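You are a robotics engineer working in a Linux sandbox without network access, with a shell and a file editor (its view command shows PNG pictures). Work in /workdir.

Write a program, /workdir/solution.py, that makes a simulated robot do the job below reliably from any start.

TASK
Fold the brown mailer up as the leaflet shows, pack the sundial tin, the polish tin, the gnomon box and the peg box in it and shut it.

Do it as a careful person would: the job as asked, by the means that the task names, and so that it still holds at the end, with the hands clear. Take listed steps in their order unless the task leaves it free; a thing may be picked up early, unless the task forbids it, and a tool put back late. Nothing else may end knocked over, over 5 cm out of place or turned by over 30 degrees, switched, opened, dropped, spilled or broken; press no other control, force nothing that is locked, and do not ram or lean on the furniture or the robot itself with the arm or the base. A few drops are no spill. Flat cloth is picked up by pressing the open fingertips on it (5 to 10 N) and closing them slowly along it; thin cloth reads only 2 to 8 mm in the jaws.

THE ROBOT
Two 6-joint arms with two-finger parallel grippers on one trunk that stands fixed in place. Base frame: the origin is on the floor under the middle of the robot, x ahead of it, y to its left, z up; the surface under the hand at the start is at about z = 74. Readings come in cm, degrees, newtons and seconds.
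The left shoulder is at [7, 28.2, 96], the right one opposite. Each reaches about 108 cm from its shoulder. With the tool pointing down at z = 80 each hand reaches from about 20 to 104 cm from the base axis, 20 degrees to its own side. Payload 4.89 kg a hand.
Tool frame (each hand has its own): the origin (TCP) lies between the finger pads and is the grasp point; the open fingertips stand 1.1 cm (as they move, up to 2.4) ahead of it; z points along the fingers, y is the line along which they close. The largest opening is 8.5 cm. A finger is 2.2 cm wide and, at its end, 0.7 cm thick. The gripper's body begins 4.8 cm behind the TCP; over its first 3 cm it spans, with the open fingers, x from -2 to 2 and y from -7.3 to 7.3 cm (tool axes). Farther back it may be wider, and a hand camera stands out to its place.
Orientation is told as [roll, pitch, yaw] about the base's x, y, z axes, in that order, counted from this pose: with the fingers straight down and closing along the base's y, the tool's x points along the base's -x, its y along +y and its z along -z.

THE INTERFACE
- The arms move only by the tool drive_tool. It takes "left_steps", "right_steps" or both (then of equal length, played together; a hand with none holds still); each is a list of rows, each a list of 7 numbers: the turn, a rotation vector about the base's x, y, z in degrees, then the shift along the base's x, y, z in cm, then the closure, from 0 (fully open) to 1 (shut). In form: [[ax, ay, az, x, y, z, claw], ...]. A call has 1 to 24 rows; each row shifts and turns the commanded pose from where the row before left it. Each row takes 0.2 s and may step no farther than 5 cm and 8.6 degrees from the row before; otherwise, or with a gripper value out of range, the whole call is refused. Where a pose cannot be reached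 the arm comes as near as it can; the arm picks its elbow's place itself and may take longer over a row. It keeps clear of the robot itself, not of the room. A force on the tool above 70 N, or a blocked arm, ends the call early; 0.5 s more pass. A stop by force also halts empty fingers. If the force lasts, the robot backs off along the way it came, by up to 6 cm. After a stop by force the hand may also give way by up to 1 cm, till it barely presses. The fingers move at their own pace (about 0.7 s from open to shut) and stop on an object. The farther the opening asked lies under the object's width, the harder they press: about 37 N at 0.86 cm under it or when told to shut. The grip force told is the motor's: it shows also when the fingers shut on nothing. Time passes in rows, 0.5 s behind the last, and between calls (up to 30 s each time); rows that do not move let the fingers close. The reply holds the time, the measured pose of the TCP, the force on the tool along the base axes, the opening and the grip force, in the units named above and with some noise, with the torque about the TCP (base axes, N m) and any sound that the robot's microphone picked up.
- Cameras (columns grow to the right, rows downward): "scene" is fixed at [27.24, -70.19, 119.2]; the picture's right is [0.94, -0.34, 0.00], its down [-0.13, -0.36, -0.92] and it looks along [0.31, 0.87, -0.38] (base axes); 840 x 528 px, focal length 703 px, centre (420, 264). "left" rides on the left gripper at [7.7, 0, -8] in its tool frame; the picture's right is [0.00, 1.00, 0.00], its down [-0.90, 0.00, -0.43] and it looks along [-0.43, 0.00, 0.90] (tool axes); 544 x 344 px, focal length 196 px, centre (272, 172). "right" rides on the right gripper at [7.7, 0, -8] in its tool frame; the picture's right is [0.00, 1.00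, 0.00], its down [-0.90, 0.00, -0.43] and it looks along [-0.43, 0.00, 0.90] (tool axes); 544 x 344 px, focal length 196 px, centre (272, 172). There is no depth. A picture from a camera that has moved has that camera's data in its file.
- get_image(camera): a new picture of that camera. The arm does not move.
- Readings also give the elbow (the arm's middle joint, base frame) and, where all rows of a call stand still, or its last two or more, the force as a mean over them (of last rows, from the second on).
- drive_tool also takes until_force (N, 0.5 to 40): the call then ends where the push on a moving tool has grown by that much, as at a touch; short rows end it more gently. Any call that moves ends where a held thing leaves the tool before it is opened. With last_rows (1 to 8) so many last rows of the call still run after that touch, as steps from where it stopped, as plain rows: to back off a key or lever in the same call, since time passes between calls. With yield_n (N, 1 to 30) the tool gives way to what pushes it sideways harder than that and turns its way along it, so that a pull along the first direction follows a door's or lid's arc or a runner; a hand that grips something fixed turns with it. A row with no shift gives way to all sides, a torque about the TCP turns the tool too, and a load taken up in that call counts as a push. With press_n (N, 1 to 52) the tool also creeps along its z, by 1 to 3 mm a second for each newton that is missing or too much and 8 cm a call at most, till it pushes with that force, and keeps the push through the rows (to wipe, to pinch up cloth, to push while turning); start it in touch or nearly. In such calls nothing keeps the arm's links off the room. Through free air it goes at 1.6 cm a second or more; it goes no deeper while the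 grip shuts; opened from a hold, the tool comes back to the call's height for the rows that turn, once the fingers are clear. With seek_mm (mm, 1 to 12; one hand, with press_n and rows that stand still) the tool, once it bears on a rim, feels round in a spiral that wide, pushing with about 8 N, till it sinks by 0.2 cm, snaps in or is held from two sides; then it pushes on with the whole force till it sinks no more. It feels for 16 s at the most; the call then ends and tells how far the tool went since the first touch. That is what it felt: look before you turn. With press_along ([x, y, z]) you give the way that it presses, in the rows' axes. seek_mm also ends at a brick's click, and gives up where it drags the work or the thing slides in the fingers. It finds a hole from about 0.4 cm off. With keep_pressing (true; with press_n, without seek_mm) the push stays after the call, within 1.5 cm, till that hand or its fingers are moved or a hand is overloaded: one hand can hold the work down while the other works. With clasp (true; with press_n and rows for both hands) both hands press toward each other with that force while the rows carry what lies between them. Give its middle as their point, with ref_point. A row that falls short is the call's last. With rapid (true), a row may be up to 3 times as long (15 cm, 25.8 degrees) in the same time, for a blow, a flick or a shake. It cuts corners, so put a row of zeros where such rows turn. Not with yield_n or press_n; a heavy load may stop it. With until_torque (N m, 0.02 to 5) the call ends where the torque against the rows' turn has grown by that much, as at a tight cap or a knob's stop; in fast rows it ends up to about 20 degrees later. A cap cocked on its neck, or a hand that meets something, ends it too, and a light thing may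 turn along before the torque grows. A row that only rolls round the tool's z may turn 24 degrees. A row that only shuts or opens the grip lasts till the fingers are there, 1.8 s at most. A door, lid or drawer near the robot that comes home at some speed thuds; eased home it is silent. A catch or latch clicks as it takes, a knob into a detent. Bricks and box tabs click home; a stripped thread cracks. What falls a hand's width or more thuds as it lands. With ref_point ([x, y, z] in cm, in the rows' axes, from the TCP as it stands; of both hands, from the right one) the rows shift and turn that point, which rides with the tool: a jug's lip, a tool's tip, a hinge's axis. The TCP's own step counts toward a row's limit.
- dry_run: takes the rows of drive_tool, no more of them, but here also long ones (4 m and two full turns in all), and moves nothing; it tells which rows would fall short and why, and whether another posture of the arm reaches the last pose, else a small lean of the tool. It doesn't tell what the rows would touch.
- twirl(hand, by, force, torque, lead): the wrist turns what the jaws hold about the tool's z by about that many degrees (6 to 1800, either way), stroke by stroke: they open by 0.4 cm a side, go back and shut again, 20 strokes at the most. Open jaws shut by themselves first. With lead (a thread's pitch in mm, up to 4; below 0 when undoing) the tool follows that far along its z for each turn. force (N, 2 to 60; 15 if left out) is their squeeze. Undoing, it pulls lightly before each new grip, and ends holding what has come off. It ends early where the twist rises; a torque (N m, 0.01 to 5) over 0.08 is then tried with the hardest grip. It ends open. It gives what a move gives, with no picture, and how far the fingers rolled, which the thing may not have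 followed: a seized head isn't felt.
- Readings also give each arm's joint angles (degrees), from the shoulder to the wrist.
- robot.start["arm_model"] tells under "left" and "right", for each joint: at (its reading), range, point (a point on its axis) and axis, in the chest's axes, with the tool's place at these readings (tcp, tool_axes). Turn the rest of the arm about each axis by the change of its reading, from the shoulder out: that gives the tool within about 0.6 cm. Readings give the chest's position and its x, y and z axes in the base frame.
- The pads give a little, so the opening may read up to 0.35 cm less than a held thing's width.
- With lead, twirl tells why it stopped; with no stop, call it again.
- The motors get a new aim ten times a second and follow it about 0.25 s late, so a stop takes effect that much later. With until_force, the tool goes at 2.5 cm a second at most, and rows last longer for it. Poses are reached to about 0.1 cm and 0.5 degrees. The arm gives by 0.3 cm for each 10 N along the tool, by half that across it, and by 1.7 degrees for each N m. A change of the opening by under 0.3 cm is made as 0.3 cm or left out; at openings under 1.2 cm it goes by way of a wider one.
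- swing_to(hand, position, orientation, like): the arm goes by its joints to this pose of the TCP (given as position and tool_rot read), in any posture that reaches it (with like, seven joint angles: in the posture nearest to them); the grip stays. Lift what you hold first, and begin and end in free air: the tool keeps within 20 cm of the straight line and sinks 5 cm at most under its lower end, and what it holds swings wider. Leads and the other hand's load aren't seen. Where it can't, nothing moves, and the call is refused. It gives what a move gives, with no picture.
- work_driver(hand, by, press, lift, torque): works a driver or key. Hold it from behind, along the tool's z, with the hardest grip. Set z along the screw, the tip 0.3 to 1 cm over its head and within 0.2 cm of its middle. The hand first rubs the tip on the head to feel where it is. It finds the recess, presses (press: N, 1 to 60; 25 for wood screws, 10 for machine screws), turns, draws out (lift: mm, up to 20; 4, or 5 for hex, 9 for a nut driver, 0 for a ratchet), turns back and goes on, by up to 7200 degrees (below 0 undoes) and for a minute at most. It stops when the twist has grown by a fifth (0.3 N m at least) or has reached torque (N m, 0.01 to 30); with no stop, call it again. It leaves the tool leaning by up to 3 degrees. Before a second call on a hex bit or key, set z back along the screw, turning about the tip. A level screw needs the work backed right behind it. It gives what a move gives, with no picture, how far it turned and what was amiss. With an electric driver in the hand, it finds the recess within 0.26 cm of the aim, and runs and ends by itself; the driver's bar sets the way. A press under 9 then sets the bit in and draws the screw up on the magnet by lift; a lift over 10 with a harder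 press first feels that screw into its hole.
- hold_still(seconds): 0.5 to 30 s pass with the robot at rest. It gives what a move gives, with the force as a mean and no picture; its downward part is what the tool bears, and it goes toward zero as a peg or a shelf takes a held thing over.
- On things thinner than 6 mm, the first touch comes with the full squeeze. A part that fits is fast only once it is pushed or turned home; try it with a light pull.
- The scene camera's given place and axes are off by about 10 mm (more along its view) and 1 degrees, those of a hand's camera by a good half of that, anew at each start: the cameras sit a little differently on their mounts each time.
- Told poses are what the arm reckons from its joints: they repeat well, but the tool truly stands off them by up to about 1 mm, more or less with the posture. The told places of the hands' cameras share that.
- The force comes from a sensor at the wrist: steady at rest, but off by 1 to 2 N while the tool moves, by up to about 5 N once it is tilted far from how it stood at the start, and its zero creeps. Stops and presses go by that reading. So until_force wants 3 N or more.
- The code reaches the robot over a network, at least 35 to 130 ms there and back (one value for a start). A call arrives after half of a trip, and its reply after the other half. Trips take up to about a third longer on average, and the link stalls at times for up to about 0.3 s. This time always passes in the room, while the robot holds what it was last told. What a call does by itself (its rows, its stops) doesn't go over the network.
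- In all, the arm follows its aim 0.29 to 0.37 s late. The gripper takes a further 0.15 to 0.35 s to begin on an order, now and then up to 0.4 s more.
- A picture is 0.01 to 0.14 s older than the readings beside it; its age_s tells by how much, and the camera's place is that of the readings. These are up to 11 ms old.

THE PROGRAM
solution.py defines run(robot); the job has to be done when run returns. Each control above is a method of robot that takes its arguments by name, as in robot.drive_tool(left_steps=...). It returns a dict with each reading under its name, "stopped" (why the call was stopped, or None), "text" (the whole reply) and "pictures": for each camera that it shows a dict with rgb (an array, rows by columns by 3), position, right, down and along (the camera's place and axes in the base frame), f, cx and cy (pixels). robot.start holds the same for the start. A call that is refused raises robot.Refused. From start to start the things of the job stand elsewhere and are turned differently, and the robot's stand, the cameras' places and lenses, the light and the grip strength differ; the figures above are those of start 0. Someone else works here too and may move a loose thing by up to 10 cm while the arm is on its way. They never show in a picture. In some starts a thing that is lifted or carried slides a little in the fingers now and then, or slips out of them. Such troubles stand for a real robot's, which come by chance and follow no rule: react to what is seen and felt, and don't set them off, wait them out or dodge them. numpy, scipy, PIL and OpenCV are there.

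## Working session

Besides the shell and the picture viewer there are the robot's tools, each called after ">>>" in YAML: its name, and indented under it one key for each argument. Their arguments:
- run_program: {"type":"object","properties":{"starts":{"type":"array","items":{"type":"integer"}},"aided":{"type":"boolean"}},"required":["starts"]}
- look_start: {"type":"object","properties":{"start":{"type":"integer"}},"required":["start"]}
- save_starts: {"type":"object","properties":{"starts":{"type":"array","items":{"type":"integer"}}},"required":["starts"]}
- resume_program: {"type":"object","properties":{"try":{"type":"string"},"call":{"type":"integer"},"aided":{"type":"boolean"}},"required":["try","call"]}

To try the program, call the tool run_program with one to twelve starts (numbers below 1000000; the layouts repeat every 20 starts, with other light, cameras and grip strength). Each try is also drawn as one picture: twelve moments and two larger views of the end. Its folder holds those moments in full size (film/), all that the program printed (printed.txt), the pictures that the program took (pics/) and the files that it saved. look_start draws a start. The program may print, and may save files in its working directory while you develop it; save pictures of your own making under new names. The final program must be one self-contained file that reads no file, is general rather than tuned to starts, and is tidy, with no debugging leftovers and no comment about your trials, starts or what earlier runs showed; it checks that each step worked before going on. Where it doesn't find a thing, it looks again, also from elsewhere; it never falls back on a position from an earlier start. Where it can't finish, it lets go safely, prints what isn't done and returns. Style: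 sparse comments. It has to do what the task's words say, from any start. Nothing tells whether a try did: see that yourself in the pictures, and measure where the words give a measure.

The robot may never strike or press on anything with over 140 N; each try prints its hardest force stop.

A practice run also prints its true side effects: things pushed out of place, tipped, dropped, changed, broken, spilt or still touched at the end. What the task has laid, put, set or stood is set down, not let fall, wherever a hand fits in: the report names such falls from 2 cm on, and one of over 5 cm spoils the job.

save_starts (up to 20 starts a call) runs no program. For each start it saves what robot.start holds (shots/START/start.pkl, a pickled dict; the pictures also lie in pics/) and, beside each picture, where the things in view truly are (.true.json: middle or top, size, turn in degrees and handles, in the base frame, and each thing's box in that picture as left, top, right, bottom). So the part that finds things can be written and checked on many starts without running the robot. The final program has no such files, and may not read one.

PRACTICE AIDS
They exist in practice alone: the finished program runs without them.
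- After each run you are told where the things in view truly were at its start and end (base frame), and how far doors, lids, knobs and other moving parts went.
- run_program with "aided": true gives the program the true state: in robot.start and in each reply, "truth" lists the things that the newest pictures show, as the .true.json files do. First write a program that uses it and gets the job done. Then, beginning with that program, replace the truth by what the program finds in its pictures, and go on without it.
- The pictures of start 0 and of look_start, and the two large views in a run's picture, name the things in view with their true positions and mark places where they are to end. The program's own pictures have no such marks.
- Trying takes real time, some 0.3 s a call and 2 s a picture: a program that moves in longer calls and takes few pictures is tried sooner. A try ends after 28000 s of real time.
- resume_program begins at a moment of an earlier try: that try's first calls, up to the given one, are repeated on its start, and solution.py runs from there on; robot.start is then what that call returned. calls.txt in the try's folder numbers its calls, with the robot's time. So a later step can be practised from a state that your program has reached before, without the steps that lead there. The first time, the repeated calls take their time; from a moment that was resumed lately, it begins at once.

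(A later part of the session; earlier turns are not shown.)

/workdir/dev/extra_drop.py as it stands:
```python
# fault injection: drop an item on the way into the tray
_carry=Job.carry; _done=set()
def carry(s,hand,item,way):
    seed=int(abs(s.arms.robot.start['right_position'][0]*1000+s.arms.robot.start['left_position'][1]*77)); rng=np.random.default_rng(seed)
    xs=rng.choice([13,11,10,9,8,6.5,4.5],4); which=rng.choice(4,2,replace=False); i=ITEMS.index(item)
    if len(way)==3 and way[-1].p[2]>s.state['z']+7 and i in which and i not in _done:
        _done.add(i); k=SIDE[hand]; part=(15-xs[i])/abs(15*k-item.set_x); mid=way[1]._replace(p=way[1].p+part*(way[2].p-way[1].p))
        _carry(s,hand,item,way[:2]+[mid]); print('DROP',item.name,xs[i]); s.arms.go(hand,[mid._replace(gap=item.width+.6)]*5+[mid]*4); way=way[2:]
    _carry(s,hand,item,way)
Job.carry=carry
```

View /workdir/runs/050_start49/film.png

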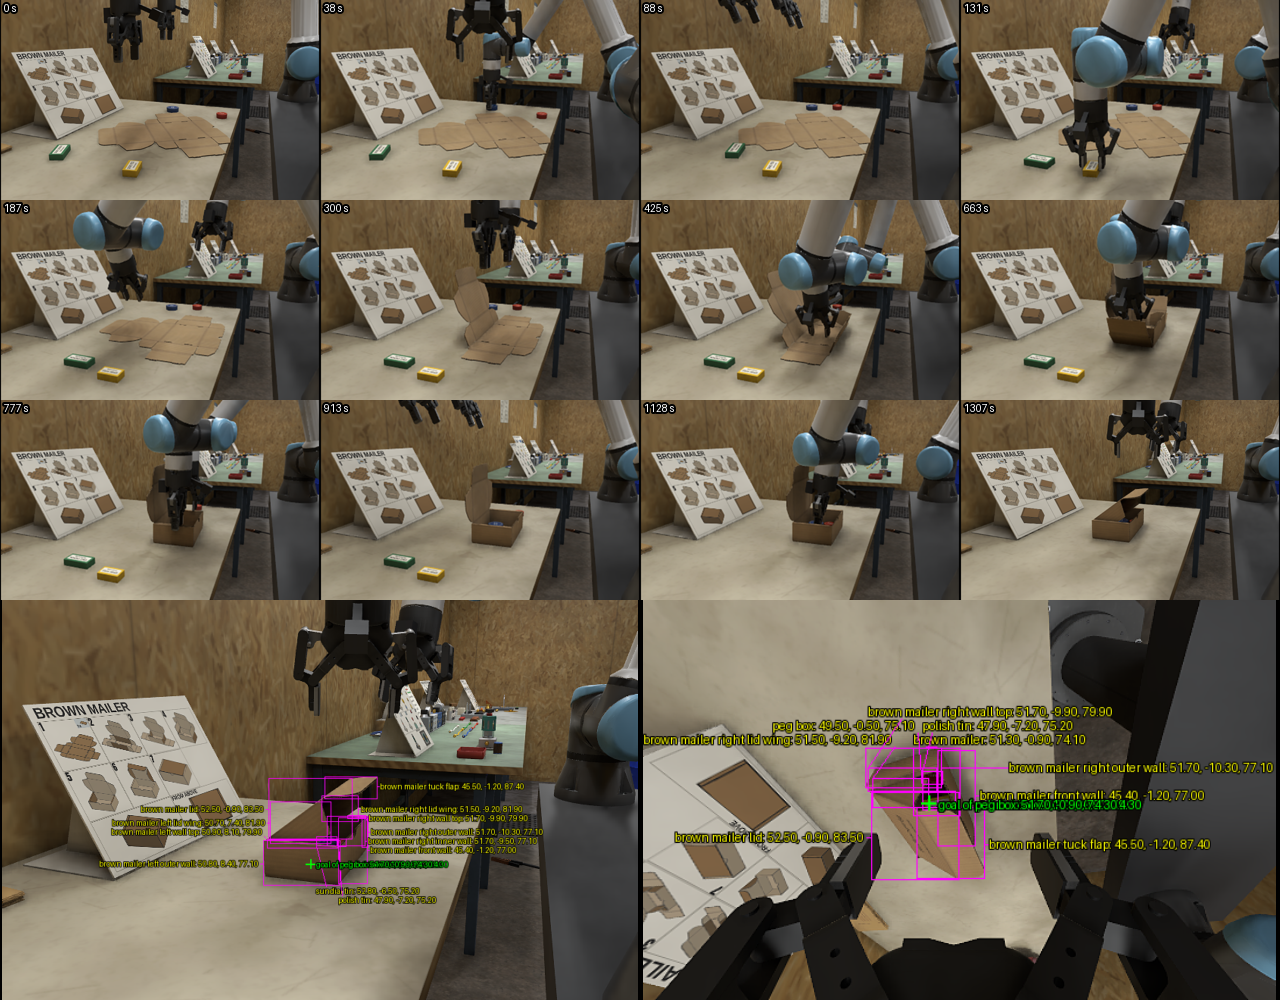

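```bash
cd /workdir; ls runs/050_start49/pics | wc -l; ls runs/050_start49/pics | tail -50 | grep png | tr '\n' ' '; cat mont.py
```

```text
224
539_right.png 542_left.png 546_left.png 554_right.png 562_left.png 563_right.png 566_left.png 575_left.png 576_right.png 579_left.png 589_left.png 590_right.png 593_left.png 597_left.png 607_left.png 608_right.png 612_right.png 623_left.png 624_right.png 628_right.png 639_left.png 640_right.png 645_right.png 660_left.png 661_right.png import sys,cv2,numpy as np,glob
# usage: mont.py cols width files...
def mont(files,cols,w,crop=None,out='/workdir/m.png'):
    ims=[]
    for f in files:
        im=cv2.imread(f)
        if crop and im.shape[1]>600: im=im[crop[1]:crop[3],crop[0]:crop[2]]
        h=int(im.shape[0]*w/im.shape[1]) if not ims else ims[0].shape[0]
        im=cv2.resize(im,(w,h),interpolation=cv2.INTER_CUBIC if w>im.shape[1] else cv2.INTER_AREA)
        im=(255*(im/255.)**.7).astype('uint8')
        cv2.putText(im,f.split('/')[-1][:-4],(4,14),0,.45,(0,255,255),1); ims.append(im)
    while len(ims)%cols: ims.append(ims[0]*0)
    cv2.imwrite(out,np.vstack([np.hstack(ims[i:i+cols]) for i in range(0,len(ims),cols)]))
if __name__=='__main__':
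    a=sys.argv[1:];crop=None
    if ',' in a[0]: crop=list(map(int,a.pop(0).split(',')))
    mont(a[2:],int(a[0]),int(a[1]),crop)
```

```bash
cd /workdir && ls && wc -l src/* && cat B
```

```text
B
G
L
R
dev
ed.py
leaf.png
m.png
mont.py
pics
rect.py
runs
shots
solution.py
src
start0
  175 src/a_motion.py
  101 src/b_model.py
  208 src/c_view.py
  131 src/d_table.py
  128 src/e_eyes.py
  374 src/f_fold.py
  381 src/g_job.py
 1498 total
#!/usr/bin/env python3
# ./B [last] [rundir step]  -> dev solution ; ./B final -> plain solution
import sys,glob,base64,zlib,pickle
s=''.join(open(f).read() for f in sorted(glob.glob('/workdir/src/*.py'))); a=sys.argv[1:]
if a[:1]!=['final']:
    r=None
    if len(a)>1:
        b=open(glob.glob(f'/workdir/runs/{a[1]}')[0]+f'/step{a[2]}.pkl','rb').read(); r=base64.b64encode(zlib.compress(b)); print('resume at call',pickle.loads(b)[1])
    s+=open('/workdir/dev/wrap.py').read()+f"\nLAST={a[0] if a else 99}\nRESUME={r!r}\n"
    import os
    if os.path.exists('/workdir/dev/extra.py'): s+=open('/workdir/dev/extra.py').read()
compile(s,'s','exec'); open('/workdir/solution.py','w').write(s)
```

```bash
cd /workdir && cat src/a_motion.py src/b_model.py src/c_view.py
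```

```text
"""Fold the brown mailer, pack the two tins and the two boxes in it, and shut it.

Lengths are in cm and angles in degrees. The mailer's own frame has its origin on the
table under the middle of its floor, x to its right and y toward its lid.
"""
import re
from collections import namedtuple
from contextlib import suppress
from functools import partial
from itertools import product

import cv2
import numpy as np
from scipy import ndimage
from scipy.optimize import least_squares
from scipy.spatial.transform import Rotation

HANDS = ("left", "right")
SIDE = {"left": -1, "right": 1}
OTHER = {"left": "right", "right": "left"}
EX, EY, EZ = np.eye(3)
OPEN = 8.5
TABLE_GUESS = 74.0

Pose = namedtuple("Pose", "p R gap")


class Trouble(Exception):
    """A step did not work."""


class Blocked(Trouble):
    """A move was stopped by force or fell short."""


def vec(*v):
    return np.array(v, float)


def unit(v):
    return np.asarray(v, float) / np.linalg.norm(v)


def cs(angle):
    return np.cos(np.radians(angle)), np.sin(np.radians(angle))


def wrap(angle, period=360):
    return (angle + period / 2) % period - period / 2


def turn(rotvec):
    return cv2.Rodrigues(np.radians(np.asarray(rotvec, float)))[0]


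def turn_between(a, b):
    return Rotation.from_matrix(b @ a.T).as_rotvec(degrees=True)


def frame(z, x):
    """Axes with the given z, and with x as near as can be to the given one."""
    z = unit(z)
    y = unit(np.cross(z, x))
    return np.c_[np.cross(y, z), y, z]


def tip_length(gap):
    """How far the fingertips stand ahead of the TCP; they swing on 5.7 cm links."""
    return np.sqrt(5.715 ** 2 - (gap / 2 - 0.6) ** 2) - 3.35


def tip_pose(point, R, gap, dx=0.0, dy=0.0):
    """The pose that puts the place (dx, dy) of the fingertips' plane at a point."""
    return Pose(point - R @ vec(dx, dy, tip_length(gap)), R, gap)


def shifted(pose, by):
    return pose._replace(p=pose.p + by)


class Arms:
    """Drives both hands through absolute poses."""

    def __init__(self, robot):
        self.robot = robot
        self.reply = robot.start
        self.aim = {h: self.measured(h) for h in HANDS}
        self.goal = dict(self.aim)
        self.clicks = 0

    def measured(self, hand):
        rpy = Rotation.from_euler("xyz", self.reply[hand + "_tool_rot"], degrees=True)
        return Pose(vec(*self.reply[hand + "_position"]), rpy.as_matrix() * [-1, 1, -1],
                    min(self.reply[hand + "_finger_gap"], OPEN))

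    def force(self, hand):
        return vec(*self.reply[hand + "_force"])

    def lag(self, hand):
        """How far the hand is held back from where it was sent."""
        return self.measured(hand).p - self.aim[hand].p

    def wait(self, seconds):
        self.reply = self.robot.hold_still(seconds=seconds)

    def settle(self, hand):
        """In free air, take up any drift between the sent and the measured pose."""
        aim, now, lag = self.aim[hand], self.measured(hand), self.lag(hand)
        turned = np.linalg.norm(turn_between(aim.R, now.R)) > 1
        if turned or abs(lag).max() > 0.13:
            self.aim[hand] = Pose(aim.p + lag * (abs(lag) > 0.13), now.R if turned else aim.R, aim.gap)

    def rows_through(self, ways, step, swing):
        rows, here = [], dict(self.goal)
        for i in range(max(map(len, ways.values()))):
            there = {**here, **{h: way[min(i, len(way) - 1)] for h, way in ways.items()}}
            turns = {h: turn_between(here[h].R, there[h].R) for h in HANDS}
            shifts = {h: there[h].p - here[h].p for h in HANDS}
            count = max(max(np.linalg.norm(turns[h]) / swing, np.linalg.norm(shifts[h]) / step) for h in HANDS)
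            count = max(1, int(np.ceil(count)))
            for part in np.arange(1, count + 1) / count:
                rows.append({h: Pose(here[h].p + part * shifts[h], turn(part * turns[h]) @ here[h].R,
                                     there[h].gap) for h in HANDS})
            here = there
        return rows

    def send(self, rows, hands, options):
        steps = {h + "_steps": [] for h in hands}
        for row in rows:
            for h in hands:
                closure = np.clip(1 - row[h].gap / OPEN, 0, 1)
                numbers = np.r_[turn_between(self.aim[h].R, row[h].R), row[h].p - self.aim[h].p, closure]
                steps[h + "_steps"].append(numbers.tolist())
                self.aim[h] = self.goal[h] = row[h]
        self.reply = self.robot.drive_tool(**steps, **options)
        self.clicks += self.reply["text"].count("click")

    def move(self, ways, step=3.5, swing=7.5, **options):
        """Move hands together through poses; tells whether until_force ended it early."""
        ways = {h: [way] if isinstance(way, Pose) else way for h, way in ways.items()}
        rows = self.rows_through(ways, step, swing)
        for _ in range(len(rows) + 8):
            if not rows:
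                return False
            # A stop slackens both hands, so one that was pressing is sent to its goal again.
            hands = [h for h in HANDS if h in ways or self.aim[h] is not self.goal[h]]
            chunk = rows[:24]
            self.send(chunk, hands, options)
            why = self.reply["stopped"]
            if not why and "short by" not in self.reply["text"]:
                rows = rows[24:]
                continue
            for h in HANDS:
                self.aim[h] = self.measured(h)._replace(gap=self.aim[h].gap)
            if why and "left the tool" in why:
                row = re.search(r"row (\d+)", why)
                rest = rows[min(int(row[1]) if row else 24, len(chunk)) - 1:]
                self.goal = dict(self.aim)
                ways = {h: [rest[0][h]] for h in HANDS}
                rows = self.rows_through(ways, max(step, 1.5), swing) + rest[1:]
                continue
            self.goal.update({h: self.aim[h] for h in ways})
            if why and "until_force" in options and "limit" not in why:
                return True
            raise Blocked(why or "a pose was out of reach")
        raise Blocked("the move kept stopping")

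    def go(self, hand, way, step=3.5, **options):
        return self.move({hand: way}, step, **options)

    def rise(self, hand, by):
        self.go(hand, shifted(self.goal[hand], by * EZ), 1.5)
        self.settle(hand)


CARD = 0.3
HALF_DEPTH, HALF_WIDTH = 5.89, 9.32
WALL, STRIP, INNER = 5.81, 0.68, 5.65
EAR_X, WING_X = 9.0, 8.25
LID, TUCK = 11.46, 5.1
RIM = WALL + CARD
PIVOT = vec(0, 5.3, 0)

Panel = namedtuple("Panel", "parent hinge axis outline holes")


def cut_panels():
    """The flat blank. Each outline begins with the two ends of its crease."""
    panels = {}

    def add(name, parent, outline, holes=()):
        points = np.c_[outline, np.zeros(len(outline))]
        axis = unit(points[1] - points[0])
        axis *= np.sign(np.cross(axis, points.mean(0) - points[0])[2])
        panels[name] = Panel(parent, points[0], axis, points, [np.c_[h, np.zeros(len(h))] for h in holes])

    def mirrored(half, flip):
        half = np.array(half, float)
        return np.r_[half[:1] * flip, half, half[:0:-1] * flip]

    d, w = HALF_DEPTH, HALF_WIDTH
    rim, far, top = d + WALL, d + WALL + LID, w + WALL
    slot = np.array([(8.42, 1.9), (8.86, 1.9), (8.86, 4.35), (8.42, 4.35)])
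    ear = np.array([(0, 0.25), (0, 5.55), (2.75, 5.55), (5.56, 4.1), (5.56, 0.25)]) + (EAR_X, d)
    wing = np.array([(0, 0.1), (0, 10.75), (4.88, 8.97), (4.88, 4.8), (4.05, 2.95), (2.5, 1.25)]) + (WING_X, rim)
    tuck = np.array([(7.8, 0), (7.8, 3.0), (7.5, 4.0), (6.8, 4.75), (5.7, TUCK)]) + (0, far)
    inner = np.array([(0, 5.55), (INNER, 5.3), (INNER, 4.1), (5.93, 4), (5.93, 2.1), (INNER, 2)]) + (top + STRIP, 0)
    add("floor", None, mirrored([(w, -d), (w, d)], (-1, 1)), [slot * (k, j) for k in (-1, 1) for j in (-1, 1)])
    add("front", "floor", mirrored([(EAR_X, -d), (EAR_X, -rim), (1.2, -rim), (0.6, 1.05 - rim)], (-1, 1)))
    add("back", "floor", mirrored([(EAR_X, d), (EAR_X, rim)], (-1, 1)))
    add("lid", "back", mirrored([(WING_X, rim), (WING_X, far)], (-1, 1)))
    add("tuck", "lid", mirrored(tuck, (-1, 1)))
    for side, k in SIDE.items():
        add(side + " front ear", "front", ear * (k, -1))
        add(side + " back ear", "back", ear * (k, 1))
        add(side + " wing", "lid", wing * (k, 1))
        add(side + " outer", "floor", mirrored([(w, 6.04), (top, 6.04)], (1, -1)) * (k, 1))
        add(side + " strip", side + " outer", mirrored([(top, 5.55), (top + STRIP, 5.55)], (1, -1)) * (k, 1))
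        add(side + " inner", side + " strip", mirrored(inner, (1, -1)) * (k, 1))
    return panels


def edge_samples(panel, spacing=0.6):
    """Points along a panel's edges, with the edges' directions and outward normals."""
    points, along, outward = [], [], []
    for loop, sense in [(panel.outline, 1)] + [(hole, -1) for hole in panel.holes]:
        following = np.roll(loop, -1, 0)
        sense *= np.sign(np.cross(loop, following)[:, 2].sum())
        for a, b in zip(loop, following):
            count = int(np.linalg.norm(b - a) / spacing)
            for part in (np.arange(count) + 1) / (count + 1):
                points.append(a + part * (b - a))
                along.append(unit(b - a))
                outward.append(sense * np.cross(along[-1], EZ))
    return np.array(points), np.array(along), np.array(outward)


PANELS = cut_panels()
EDGES = {name: edge_samples(panel) for name, panel in PANELS.items()}


def to_base(state, point):
    return vec(state["x"], state["y"], state["z"]) + np.asarray(point, float) @ turn(state["yaw"] * EZ).T


def to_mailer(state, point):
    return (point - to_base(state, (0, 0, 0))) @ turn(state["yaw"] * EZ)


def slid(state, shift, angle):
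    """The state after the mailer is turned about its pivot and shifted."""
    turned = {**state, "yaw": state["yaw"] + angle}
    shift = shift + to_base(state, PIVOT) - to_base(turned, PIVOT)
    return {**turned, "x": state["x"] + shift[0], "y": state["y"] + shift[1]}


def placed_panels(state):
    """Turn and shift that take each flat panel to where it stands in the base frame."""
    placed = {"floor": (turn(state["yaw"] * EZ), to_base(state, CARD / 2 * EZ))}
    for name, panel in PANELS.items():
        if panel.parent:
            R, t = placed[panel.parent]
            fold = turn(state[name] * panel.axis)
            placed[name] = R @ fold, t + R @ (panel.hinge - fold @ panel.hinge)
    return placed


def placed_edges(state):
    """All edge samples in the base frame: points, directions, outward normals, face normals."""
    parts = []
    for name, (R, t) in placed_panels(state).items():
        points, along, outward = EDGES[name]
        parts.append(np.stack([points @ R.T + t, along @ R.T, outward @ R.T, np.tile(R[:, 2], (len(points), 1))]))
    return np.concatenate(parts, 1)


CARD_WARMTH = 0.12
MOUNT = {"dx": 0.7, "dy": 0.7, "dz": 1.0, "rx": 1.0, "ry": 1.0, "rz": 1.0}
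MAP_CELL = 0.4
MAP_X, MAP_Y = np.meshgrid(np.arange(8, 112, MAP_CELL), np.arange(-66, 70, MAP_CELL), indexing="ij")


def map_cells(points):
    """Column and row on the table map."""
    points = np.asarray(points)
    return np.stack([points[..., 1] - MAP_Y[0, 0], points[..., 0] - MAP_X[0, 0]], -1) / MAP_CELL


def fill(mask, corners, value=1):
    cv2.fillPoly(mask, [np.round(np.clip(corners, -2e4, 2e4) * 16).astype(np.int32)], value, shift=4)


def robot_balls(arms, hand):
    """Balls (centre, radius) that cover what this hand's camera can see of the robot."""
    balls = []
    for h in HANDS:
        p, R, gap = arms.measured(h)
        tip, pad = tip_length(gap), gap / 2
        local = [(0, k * y, z, r) for k in (-1, 1) for y, z, r in (
            (pad + 0.4, tip - 0.7, 1.6), (pad + 0.6, tip - 2.3, 1.7), (pad + 1.2, tip - 4.2, 2.3),
            (pad / 2 + 3.4, -4.8, 2.6), (4.6, -6.5, 2.6), (1.5, -6.5, 3.0))]
        if h != hand:
            local += [(7.5, 0, -10, 4), (0, 0, -11, 6.5), (0, 0, -18, 6.5), (0, 0, -27, 12)]
            wrist, elbow = p - 27 * R[:, 2], vec(*arms.reply[h + "_elbow"])
            balls += [(wrist + part * (elbow - wrist), 13) for part in (0.25, 0.5, 0.75, 1)]
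        balls += [(p + R @ ball[:3], ball[3]) for ball in local]
    return balls


class View:
    """One hand camera picture, with its colours taken relative to the bare table's."""

    def __init__(self, hand, picture, balls, state, tint=None):
        self.hand = hand
        self.position = vec(*picture["position"])
        self.axes = np.c_[picture["right"], picture["down"], picture["along"]]
        self.f, self.centre = picture["f"], vec(picture["cx"], picture["cy"]) - 0.5
        rgb = cv2.GaussianBlur(np.asarray(picture["rgb"], np.float32), (0, 0), 0.8) + 4
        self.light = rgb.mean(2)
        self.shape = self.light.shape
        eye, rays = self.rays(state)
        self.clear = np.ones(self.shape, bool)
        for centre, radius in balls:
            reach = np.linalg.norm(centre - eye)
            if reach > radius:
                self.clear &= rays @ (centre - eye) < np.sqrt(reach ** 2 - radius ** 2)
        self.light /= np.percentile(self.light, 85)
        colour = np.log(rgb[..., :2] / rgb[..., 1:])
        self.tint = self.table_tint(colour) if tint is None else tint
        self.warm, self.yellow = np.moveaxis(colour - self.tint, 2, 0).astype(np.float32)
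        card = np.clip(self.warm / CARD_WARMTH, 0, 1) * (self.warm < 0.4) * (abs(self.yellow - self.warm) < 0.16)
        # From -1 (surely not card) to 1 (surely card).
        self.evidence = (2 * card - 1) * self.clear * np.clip(self.light * 2.5 - 0.5, 0, 1)

    def table_tint(self, colour):
        """The commonest bright colour that is not the card's."""
        bright = colour[self.clear & (self.light > 0.65)]
        bright = bright[bright[:, 0] < np.percentile(bright[:, 0], 25) + CARD_WARMTH / 2]
        return np.median(bright, 0)

    def camera(self, state):
        m = [state[self.hand + " " + key] for key in MOUNT]
        return self.position + self.axes @ m[:3], self.axes @ turn(m[3:])

    def rays(self, state):
        eye, axes = self.camera(state)
        rows, columns = np.indices(self.shape)
        rays = np.dstack([columns - self.centre[0], rows - self.centre[1], np.full(self.shape, self.f)]) @ axes.T
        return eye, rays / np.linalg.norm(rays, axis=2, keepdims=True)

    def project(self, state, points):
        eye, axes = self.camera(state)
        seen = (points - eye) @ axes
        return self.centre + self.f * seen[..., :2] / np.maximum(seen[..., 2:], 0.5)

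    def on_level(self, state, pixel, height):
        eye, axes = self.camera(state)
        ray = axes @ np.r_[pixel - self.centre, self.f]
        return eye + ray * (state["z"] + height - eye[2]) / min(ray[2], -1)

    @staticmethod
    def sample(image, pixels):
        return ndimage.map_coordinates(np.asarray(image, np.float32), [pixels[..., 1], pixels[..., 0]], order=1)

    def on_map(self, state, images, height=0.0):
        """The images as seen from straight above, if all they show lay at that height."""
        pixels = self.project(state, np.dstack([MAP_X, MAP_Y, np.full(MAP_X.shape, state["z"] + height)]))
        pixels = np.clip(pixels, -9, 9999).astype(np.float32)
        return [cv2.remap(np.asarray(image, np.float32), pixels, None, cv2.INTER_LINEAR) for image in images]

    def silhouette(self, state):
        mask = np.zeros(self.shape, np.uint8)
        for name, (R, t) in placed_panels(state).items():
            fill(mask, self.project(state, PANELS[name].outline @ R.T + t))
            for hole in PANELS[name].holes:
                fill(mask, self.project(state, hole @ R.T + t), 0)
        return mask

    def match_edges(self, state, reach):
        """Find the card's outline within reach pixels of where the state puts it."""
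        points, along, outward, normals = placed_edges(state)
        pixels = self.project(state, points)
        tangent = self.project(state, points + 0.05 * along) - pixels
        across = tangent[:, ::-1] * (1, -1) / (np.linalg.norm(tangent, axis=1, keepdims=True) + 1e-9)

        def shift(by):
            return np.sum((self.project(state, points + 0.05 * by) - pixels) * across, 1, keepdims=True)

        across *= np.sign(shift(outward))
        facing = np.sign(np.sum((self.camera(state)[0] - points) * normals, 1, keepdims=True))
        lift = CARD / 4 * (facing + np.sign(shift(normals)))
        pixels = self.project(state, points + lift * normals)
        offsets = np.arange(-reach - 2, reach + 2.1, 0.5)
        line = pixels[:, None] + offsets[:, None] * across[:, None]
        model = self.sample(self.silhouette(state), line)
        usable = (model[:, offsets > 1.6].max(1) < 0.5) & (model[:, offsets < -1.6].min(1) > 0.5)
        usable &= self.sample(self.clear, line).min(1) > 0.99
        usable &= self.sample(self.light, line[:, -4:]).min(1) > 0.45
        warm = self.sample(self.warm, line)
        inside, outside = warm[:, :4].mean(1), warm[:, -4:].mean(1)
        found = usable & (inside - outside > 0.06) & (abs(inside - 0.17) < 0.1) & (abs(outside - 0.01) < 0.08)
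        share = (warm[found, 4:-4] - outside[found, None]) / (inside - outside)[found, None]
        offset = (np.clip(share, -0.1, 1.1).mean(1) - 0.5) * (2 * reach + 0.5)
        edge = np.sum(pixels[found] * across[found], 1) + offset
        return found, lift[found], across[found], edge, usable.sum()


Fit = namedtuple("Fit", "state share doubt")


def fit_outline(state, views, spread, reaches=(9, 6, 4, 3, 3)):
    """Adjust the values named in spread, each expected within its spread, to the card's outline."""
    keys, sigma = list(spread), vec(*spread.values())
    start = vec(*(state[key] for key in keys))
    values = start.copy()

    def state_at(numbers):
        return {**state, **dict(zip(keys, numbers))}

    def misses(numbers):
        trial = state_at(numbers)
        points, _, _, normals = placed_edges(trial)
        return np.concatenate([np.sum(view.project(trial, points[found] + lift * normals[found]) * across, 1) - edge
                               for view, (found, lift, across, edge, _) in zip(views, matches)])

    for reach in reaches:
        matches = [view.match_edges(state_at(values), reach) for view in views]
        miss = misses(values)
        slope = np.stack([(misses(values + nudge) - miss) / 0.01 for nudge in 0.01 * np.eye(len(keys))], 1)
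        change = np.zeros(len(keys))
        for scale in (reach / 2, reach / 4, reach / 6):
            weight = 1 / (1 + ((miss + slope @ change) / scale) ** 2) ** 2
            stiffness = slope.T @ (slope * weight[:, None]) + np.diag(sigma ** -2)
            change = -np.linalg.solve(stiffness, slope.T @ (weight * miss) + (values - start) / sigma ** 2)
        values += change
    share = np.sum(abs(miss + slope @ change) < 1.2) / max(sum(match[-1] for match in matches), 30)
    return Fit(state_at(values), share, dict(zip(keys, np.sqrt(np.diag(np.linalg.inv(stiffness))))))


def search_table(state, views):
    """Coarse search for the flat blank over the whole table."""
    evidence = [np.fft.rfft2(view.on_map(state, [view.evidence], CARD)[0]) for view in views]
    best = (-np.inf, state)
    for yaw in range(0, 360, 6):
        trial = {**state, "yaw": yaw}
        score = np.fft.irfft2(sum(seen * np.fft.rfft2(view.on_map(state, [view.silhouette(trial)], CARD)[0]).conj()
                                  for view, seen in zip(views, evidence)), MAP_X.shape)
        dx, dy = MAP_CELL * wrap(vec(*np.unravel_index(score.argmax(), score.shape)), vec(*score.shape))
        if score.max() > best[0]:
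            best = score.max(), {**trial, "x": state["x"] + dx, "y": state["y"] + dy}
    return best[1]


def cover(views, state):
    return sum(view.evidence[view.silhouette(state) > 0].sum() for view in views)


def search_nearby(state, views):
    """The place nearby where the mailer, folded as in the state, covers the card best."""
    for count, step in ((4, 4), (2, 1.5), (2, 0.6)):
        grid = product(range(-count, count + 1), repeat=3)
        state = max([slid(state, step * vec(i, j, 0), 3 * step * k) for i, j, k in grid], key=partial(cover, views))
    return state


def search_folds(states, views, names):
    """Of the states, the one that covers the card best, with the named folds tried at other angles too."""
    def tuned(state):
        for name in names:
            angles = [state[name] + by for by in range(-96, 97, 6) if -20 <= state[name] + by <= 105]
            best = max(angles, key=lambda angle: cover(views, {**state, name: angle}) - 2 * abs(angle - state[name]))
            state = {**state, name: best}
        return state

    return max(enumerate(map(tuned, states)), key=lambda ranked: cover(views, ranked[1]) - 60 * ranked[0])[1]


def first_state():
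    state = {"x": 52.0, "y": 0.0, "z": TABLE_GUESS, "yaw": 0.0}
    state.update({name: 0.0 for name in PANELS})
    state.update({hand + " " + key: 0.0 for hand in HANDS for key in MOUNT})
    return state
```

```bash
cd /workdir && cat src/d_table.py src/e_eyes.py
```

```text
Item = namedtuple("Item", "name length width height hue depth set_x set_y x y")
Spot = namedtuple("Spot", "p yaw miss on_edge", defaults=(0, False))

ITEMS = (Item("sundial tin", 5.2, 5.2, 1.8, -122, 0.15, 2.5, 2.0, 4.9, 2.6),
         Item("polish tin", 4.2, 4.2, 1.8, 0, 0.18, 2.7, -2.2, 5.4, -2.2),
         Item("gnomon box", 6.8, 3.6, 1.7, 155, 0.08, -3.3, 0.5, -5.7, 0.5),
         Item("peg box", 5.2, 3.4, 1.7, 86, 0.17, -0.25, -0.8, -0.25, -0.8))
COMPASS = np.array([cs(angle) for angle in range(0, 360, 15)])


def is_round(item):
    return item.length == item.width


def item_radius(item):
    return item.width / 2 if is_round(item) else np.hypot(item.length, item.width) / 2


def item_corners(item, on_edge=False):
    ring = COMPASS if is_round(item) else np.array([(1, 1), (1, -1), (-1, -1), (-1, 1)])
    corners = np.array([(x * item.length / 2, y * item.width / 2, z) for x, y in ring for z in (0, item.height)])
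    return corners[:, [0, 2, 1]] + vec(0, -item.height, item.width) / 2 if on_edge else corners


def colour_depth(item, view):
    hue = np.degrees(np.arctan2(view.yellow, view.warm))
    return np.hypot(view.warm, view.yellow) * (abs(wrap(hue - item.hue)) < 25) * (view.light > 0.08)


def patches(item, view):
    """How far each patch of the item's colour reaches in the picture, all round the compass."""
    depth = colour_depth(item, view)
    for least in (item.depth, 2 * item.depth):
        mask = cv2.morphologyEx((depth > least).astype(np.uint8), cv2.MORPH_CLOSE, np.ones((5, 5), np.uint8))
        for contour in cv2.findContours(mask, cv2.RETR_EXTERNAL, cv2.CHAIN_APPROX_NONE)[0]:
            column, row = contour[:, 0].mean(0).astype(int)
            if view.clear[row, column] and contour.min() > 0 and (contour + 1 < view.shape[::-1]).all():
                yield (contour[:, 0] @ COMPASS.T).max(0) + 0.5


def sightings(item, view, state, height=0.0):
    """Patches of the item's colour and shape, taking its foot to be at that height."""
    def misses(v, corners, extent):
        pixels = view.project(state, corners @ turn(v[2] * EZ).T + (v[0], v[1], state["z"] + height))
        return np.r_[(pixels @ COMPASS.T).max(0) + v[3] - extent, 2 * v[3]]

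    eye, axes = view.camera(state)
    for extent in patches(item, view):
        middle = view.on_level(state, 2 * extent @ COMPASS / len(COMPASS), height + item.height / 2)
        scale = (middle - eye) @ axes[:, 2] / view.f
        if not 0.6 < extent.mean() * scale / item_radius(item) < 1.6:
            continue
        for on_edge in (False, True):
            fits = [least_squares(misses, np.r_[middle[:2], yaw, 0], loss="soft_l1", max_nfev=25,
                                  args=(item_corners(item, on_edge), extent))
                    for yaw in ((0, 60, 120) if on_edge or not is_round(item) else (0,))]
            fit = min(fits, key=lambda one: one.cost)
            miss = np.sqrt(np.mean(fit.fun ** 2)) * scale + 0.08 * on_edge
            if miss < 0.28:
                yield Spot(vec(*fit.x[:2], state["z"] + height), fit.x[2], miss + scale, on_edge)
            if miss < 0.1:
                break


def glimpse(item, view, state):
    """Where the item's colour shows in the tray, even if it lies aslant or partly hidden."""
    tray = np.zeros(view.shape, np.uint8)
    fill(tray, view.project(state, to_base(state, PANELS["floor"].outline + item.height * EZ)))
    rows, columns = np.nonzero((colour_depth(item, view) > 2 * item.depth) & view.clear & (tray > 0))
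    if len(rows) < 150:
        return None
    return Spot(view.on_level(state, vec(columns.mean(), rows.mean()), CARD + item.height), state["yaw"] + 90)


def map_mask(outlines):
    mask = np.zeros(MAP_X.shape, np.uint8)
    for outline in outlines:
        fill(mask, map_cells(outline))
    return mask > 0


def footprint(state):
    return map_mask(PANELS[name].outline @ R.T + t for name, (R, t) in placed_panels(state).items())


def distance_to(mask):
    return ndimage.distance_transform_edt(~mask) * MAP_CELL


def distance_from(point):
    return np.hypot(MAP_X - point[0], MAP_Y - point[1])


class Table:
    """Where the table top ends, and where things stand on it that have to be left alone."""

    def __init__(self, views, state):
        bare = seen = 0
        for view in views:
            plain = (abs(view.warm) < 0.06) & (abs(view.yellow - 0.02) < 0.07) & (view.light > 0.5)
            votes = view.on_map(state, [plain & view.clear, view.clear])
            steep = distance_from(view.position) < 1.3 * (view.position[2] - state["z"])
            bare, seen = bare + votes[0] * steep, seen + votes[1] * steep
        parts, _ = ndimage.label(ndimage.median_filter(bare > 0.4 * seen + 0.1, 5))
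        self.bare = parts == np.bincount(parts[parts > 0]).argmax()
        self.edge = MAP_X[self.bare.sum(1) * MAP_CELL > 20].min()
        self.right_end, self.left_end = MAP_Y[0, self.bare.sum(0) * MAP_CELL > 15][[0, -1]]
        self.top = (MAP_X > self.edge) & (MAP_Y > self.right_end) & (MAP_Y < self.left_end)
        self.free = self.top & (self.bare | (distance_to(footprint(state)) < 1.5))

    def holds(self, point):
        return self.edge < point[0] < self.edge + 60 and self.right_end < point[1] < self.left_end

    def discount(self, spots):
        for item, spot in spots.items():
            self.free |= self.top & (distance_from(spot.p) < item_radius(item) + 2)
        self.free = self.top & ndimage.binary_closing(self.free, iterations=3)

    def depth_at(self, y):
        """How far from the robot the free top reaches around y."""
        taken = ~self.free & (abs(MAP_Y - y) < 10) & (MAP_X > self.edge + 25)
        return MAP_X[taken].min()

    def parking(self, item, spot, avoid):
        room = distance_to(~self.free | avoid) > item_radius(item) + 2.3
        cost = np.where(room, distance_from(spot.p), np.inf)
        if np.isinf(cost.min()):
            raise Trouble(f"there is no room to put the {item.name} aside")
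        return vec(MAP_X.flat[cost.argmin()], MAP_Y.flat[cost.argmin()], spot.p[2])


def camera_pose(eye, target, back):
    """The pose that has the hand's camera look from eye to target, from the back side of the hand."""
    R = frame(target - eye, back) @ turn(25.5 * EY)
    return Pose(eye - R @ vec(7.7, 0, -8), R, OPEN)


class Eyes:
    """Keeps track of the table, the mailer and the items with the hand cameras."""

    DETOURS = (vec(0, 0, 0), vec(-7, 8, 3), vec(5, -8, 3))

    def __init__(self, arms):
        self.arms = arms
        self.state = first_state()
        self.tints, self.spots, self.table = {}, {}, None
        self.fixed, self.doubted = {"floor"}, False

    def view(self, hand):
        picture = self.arms.robot.get_image(camera=hand)["pictures"][hand]
        view = View(hand, picture, robot_balls(self.arms, hand), self.state, self.tints.get(hand))
        self.tints.setdefault(hand, view.tint)
        return view

    def views_from(self, poses):
        with suppress(Blocked):
            self.arms.move({hand: [pose] * 3 for hand, pose in poses.items()})
        for hand in poses:
            self.arms.settle(hand)
        return [self.view(hand) for hand in poses]

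    def pair(self, centre, eye, target, back):
        """Camera poses about a centre, given for the left hand and mirrored for the right."""
        flips = {hand: vec(1, -SIDE[hand], 1) for hand in HANDS}
        return {hand: camera_pose(centre + flip * eye, centre + flip * target, flip * back)
                for hand, flip in flips.items()}

    def homes(self):
        return self.pair(to_base(self.state, PIVOT), (-12, 25, 33), (-4, 1, 2), (-0.3, 1, 0))

    def overview(self, detour):
        centre = vec(55, 0, self.state["z"]) + detour
        return (self.views_from(self.pair(centre, (0, 18, 46), (2, 16, 0), -EX))
                + self.views_from(self.pair(centre, (10, 26, 44), (28, 20, 0), -EX)))

    def survey(self):
        """Find the flat mailer, and use its known outline to learn how the cameras sit on the hands."""
        place = {"x": 3, "y": 3, "yaw": 6}
        spread = {**place, **{hand + " " + key: value for hand in HANDS for key, value in MOUNT.items()}}
        for detour in self.DETOURS:
            wide = self.overview(detour)
            rough = fit_outline(search_table(self.state, wide[:2]), wide, spread)
            if rough.share < 0.5:
                continue
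            self.state.update({key: rough.state[key] for key in place})
            centre = to_base(self.state, PIVOT)
            near = (self.views_from(self.pair(centre, (-12, 16, 25), (2, 8, 0), -EX))
                    + self.views_from(self.pair(centre, (-2, 19, 21), (-2, 14, 0), (-0.3, 1, 0)))
                    + self.views_from(self.homes()))
            fit = fit_outline(self.state, wide + near, {**spread, "z": 1}, (16, 12, 9, 6, 4, 3, 3))
            if fit.share > 0.75:
                self.state, self.table = fit.state, Table(wide, fit.state)
                self.find_items(ITEMS, wide + near)
                self.table.discount(self.spots)
                return
        raise Trouble("the flat mailer was not found")

    def refined(self, state, views, folding=()):
        spread = {name: 8 if name in folding else 3 if state[name] > 20 else 1.5 for name in PANELS if name not in self.fixed}
        return fit_outline(state, views, {"x": 1, "y": 1, "yaw": 3, **spread}, (12, 9, 6, 4, 3, 3))

    def sought(self, states, views):
        return max((self.refined(search_nearby(state, views), views) for state in states), key=lambda fit: fit.share)

    def look(self, *outcomes):
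        """Measure the mailer anew; the outcomes are folds that it may have taken on, likeliest first."""
        outcomes = tuple({name: outcome[name] for name in outcome if name not in self.fixed} for outcome in outcomes)
        folding = outcomes[0] if outcomes else ()
        for detour in self.DETOURS:
            views = self.views_from(self.homes())
            states = [{**self.state, **outcome} for outcome in outcomes + ({},)]
            fit = self.refined(search_folds(states, views, folding), views, folding)
            if fit.share < 0.7:
                fit = self.sought(states, views)
            if fit.share >= 0.7:
                self.state = fit.state
                return self.notice_moved_items(views)
            fit = self.sought(states, self.overview(detour))
            if fit.share > 0.5:
                self.state.update({key: fit.state[key] for key in ("x", "y", "yaw")})
        raise Trouble("the mailer can't be made out")

    def fix(self, folds):
        """Note folds that are now held in place by the card itself."""
        self.state.update(folds)
        self.fixed.update(folds)

    def confirm(self, *hands):
        """Make sure that the mailer still lies where it was last seen."""
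        fit = fit_outline(self.state, [self.view(hand) for hand in hands], {"x": 0.5, "y": 0.5, "yaw": 2}, (9, 6, 4))
        moved = np.linalg.norm(to_base(fit.state, PIVOT) - to_base(self.state, PIVOT))
        differs = fit.share < 0.4 or moved > 0.5 or abs(fit.state["yaw"] - self.state["yaw"]) > 2.5
        # After a doubt the mailer is measured from two clear views, which count for more than this one.
        self.doubted = differs and not self.doubted
        if self.doubted:
            raise Trouble("the mailer seems to have moved")

    def sighting(self, item, views, height=0.0):
        spots = [spot for view in views for spot in sightings(item, view, self.state, height)]
        return min((spot for spot in spots if self.table.holds(spot.p)), key=lambda spot: spot.miss, default=None)

    def notice_moved_items(self, views):
        for item, known in self.spots.items():
            spot = self.sighting(item, views)
            if spot and 2 < np.linalg.norm(spot.p - known.p) < 13:
                self.spots[item] = spot

    def find_items(self, items, views=()):
        for detour in self.DETOURS + (None,):
            found = {item: self.sighting(item, views) for item in items}
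            self.spots.update({item: spot for item, spot in found.items() if spot})
            items = [item for item in items if not found[item]]
            if not items:
                return
            if detour is not None:
                views = self.overview(detour)
        raise Trouble(f"the {items[0].name} was not found")
```

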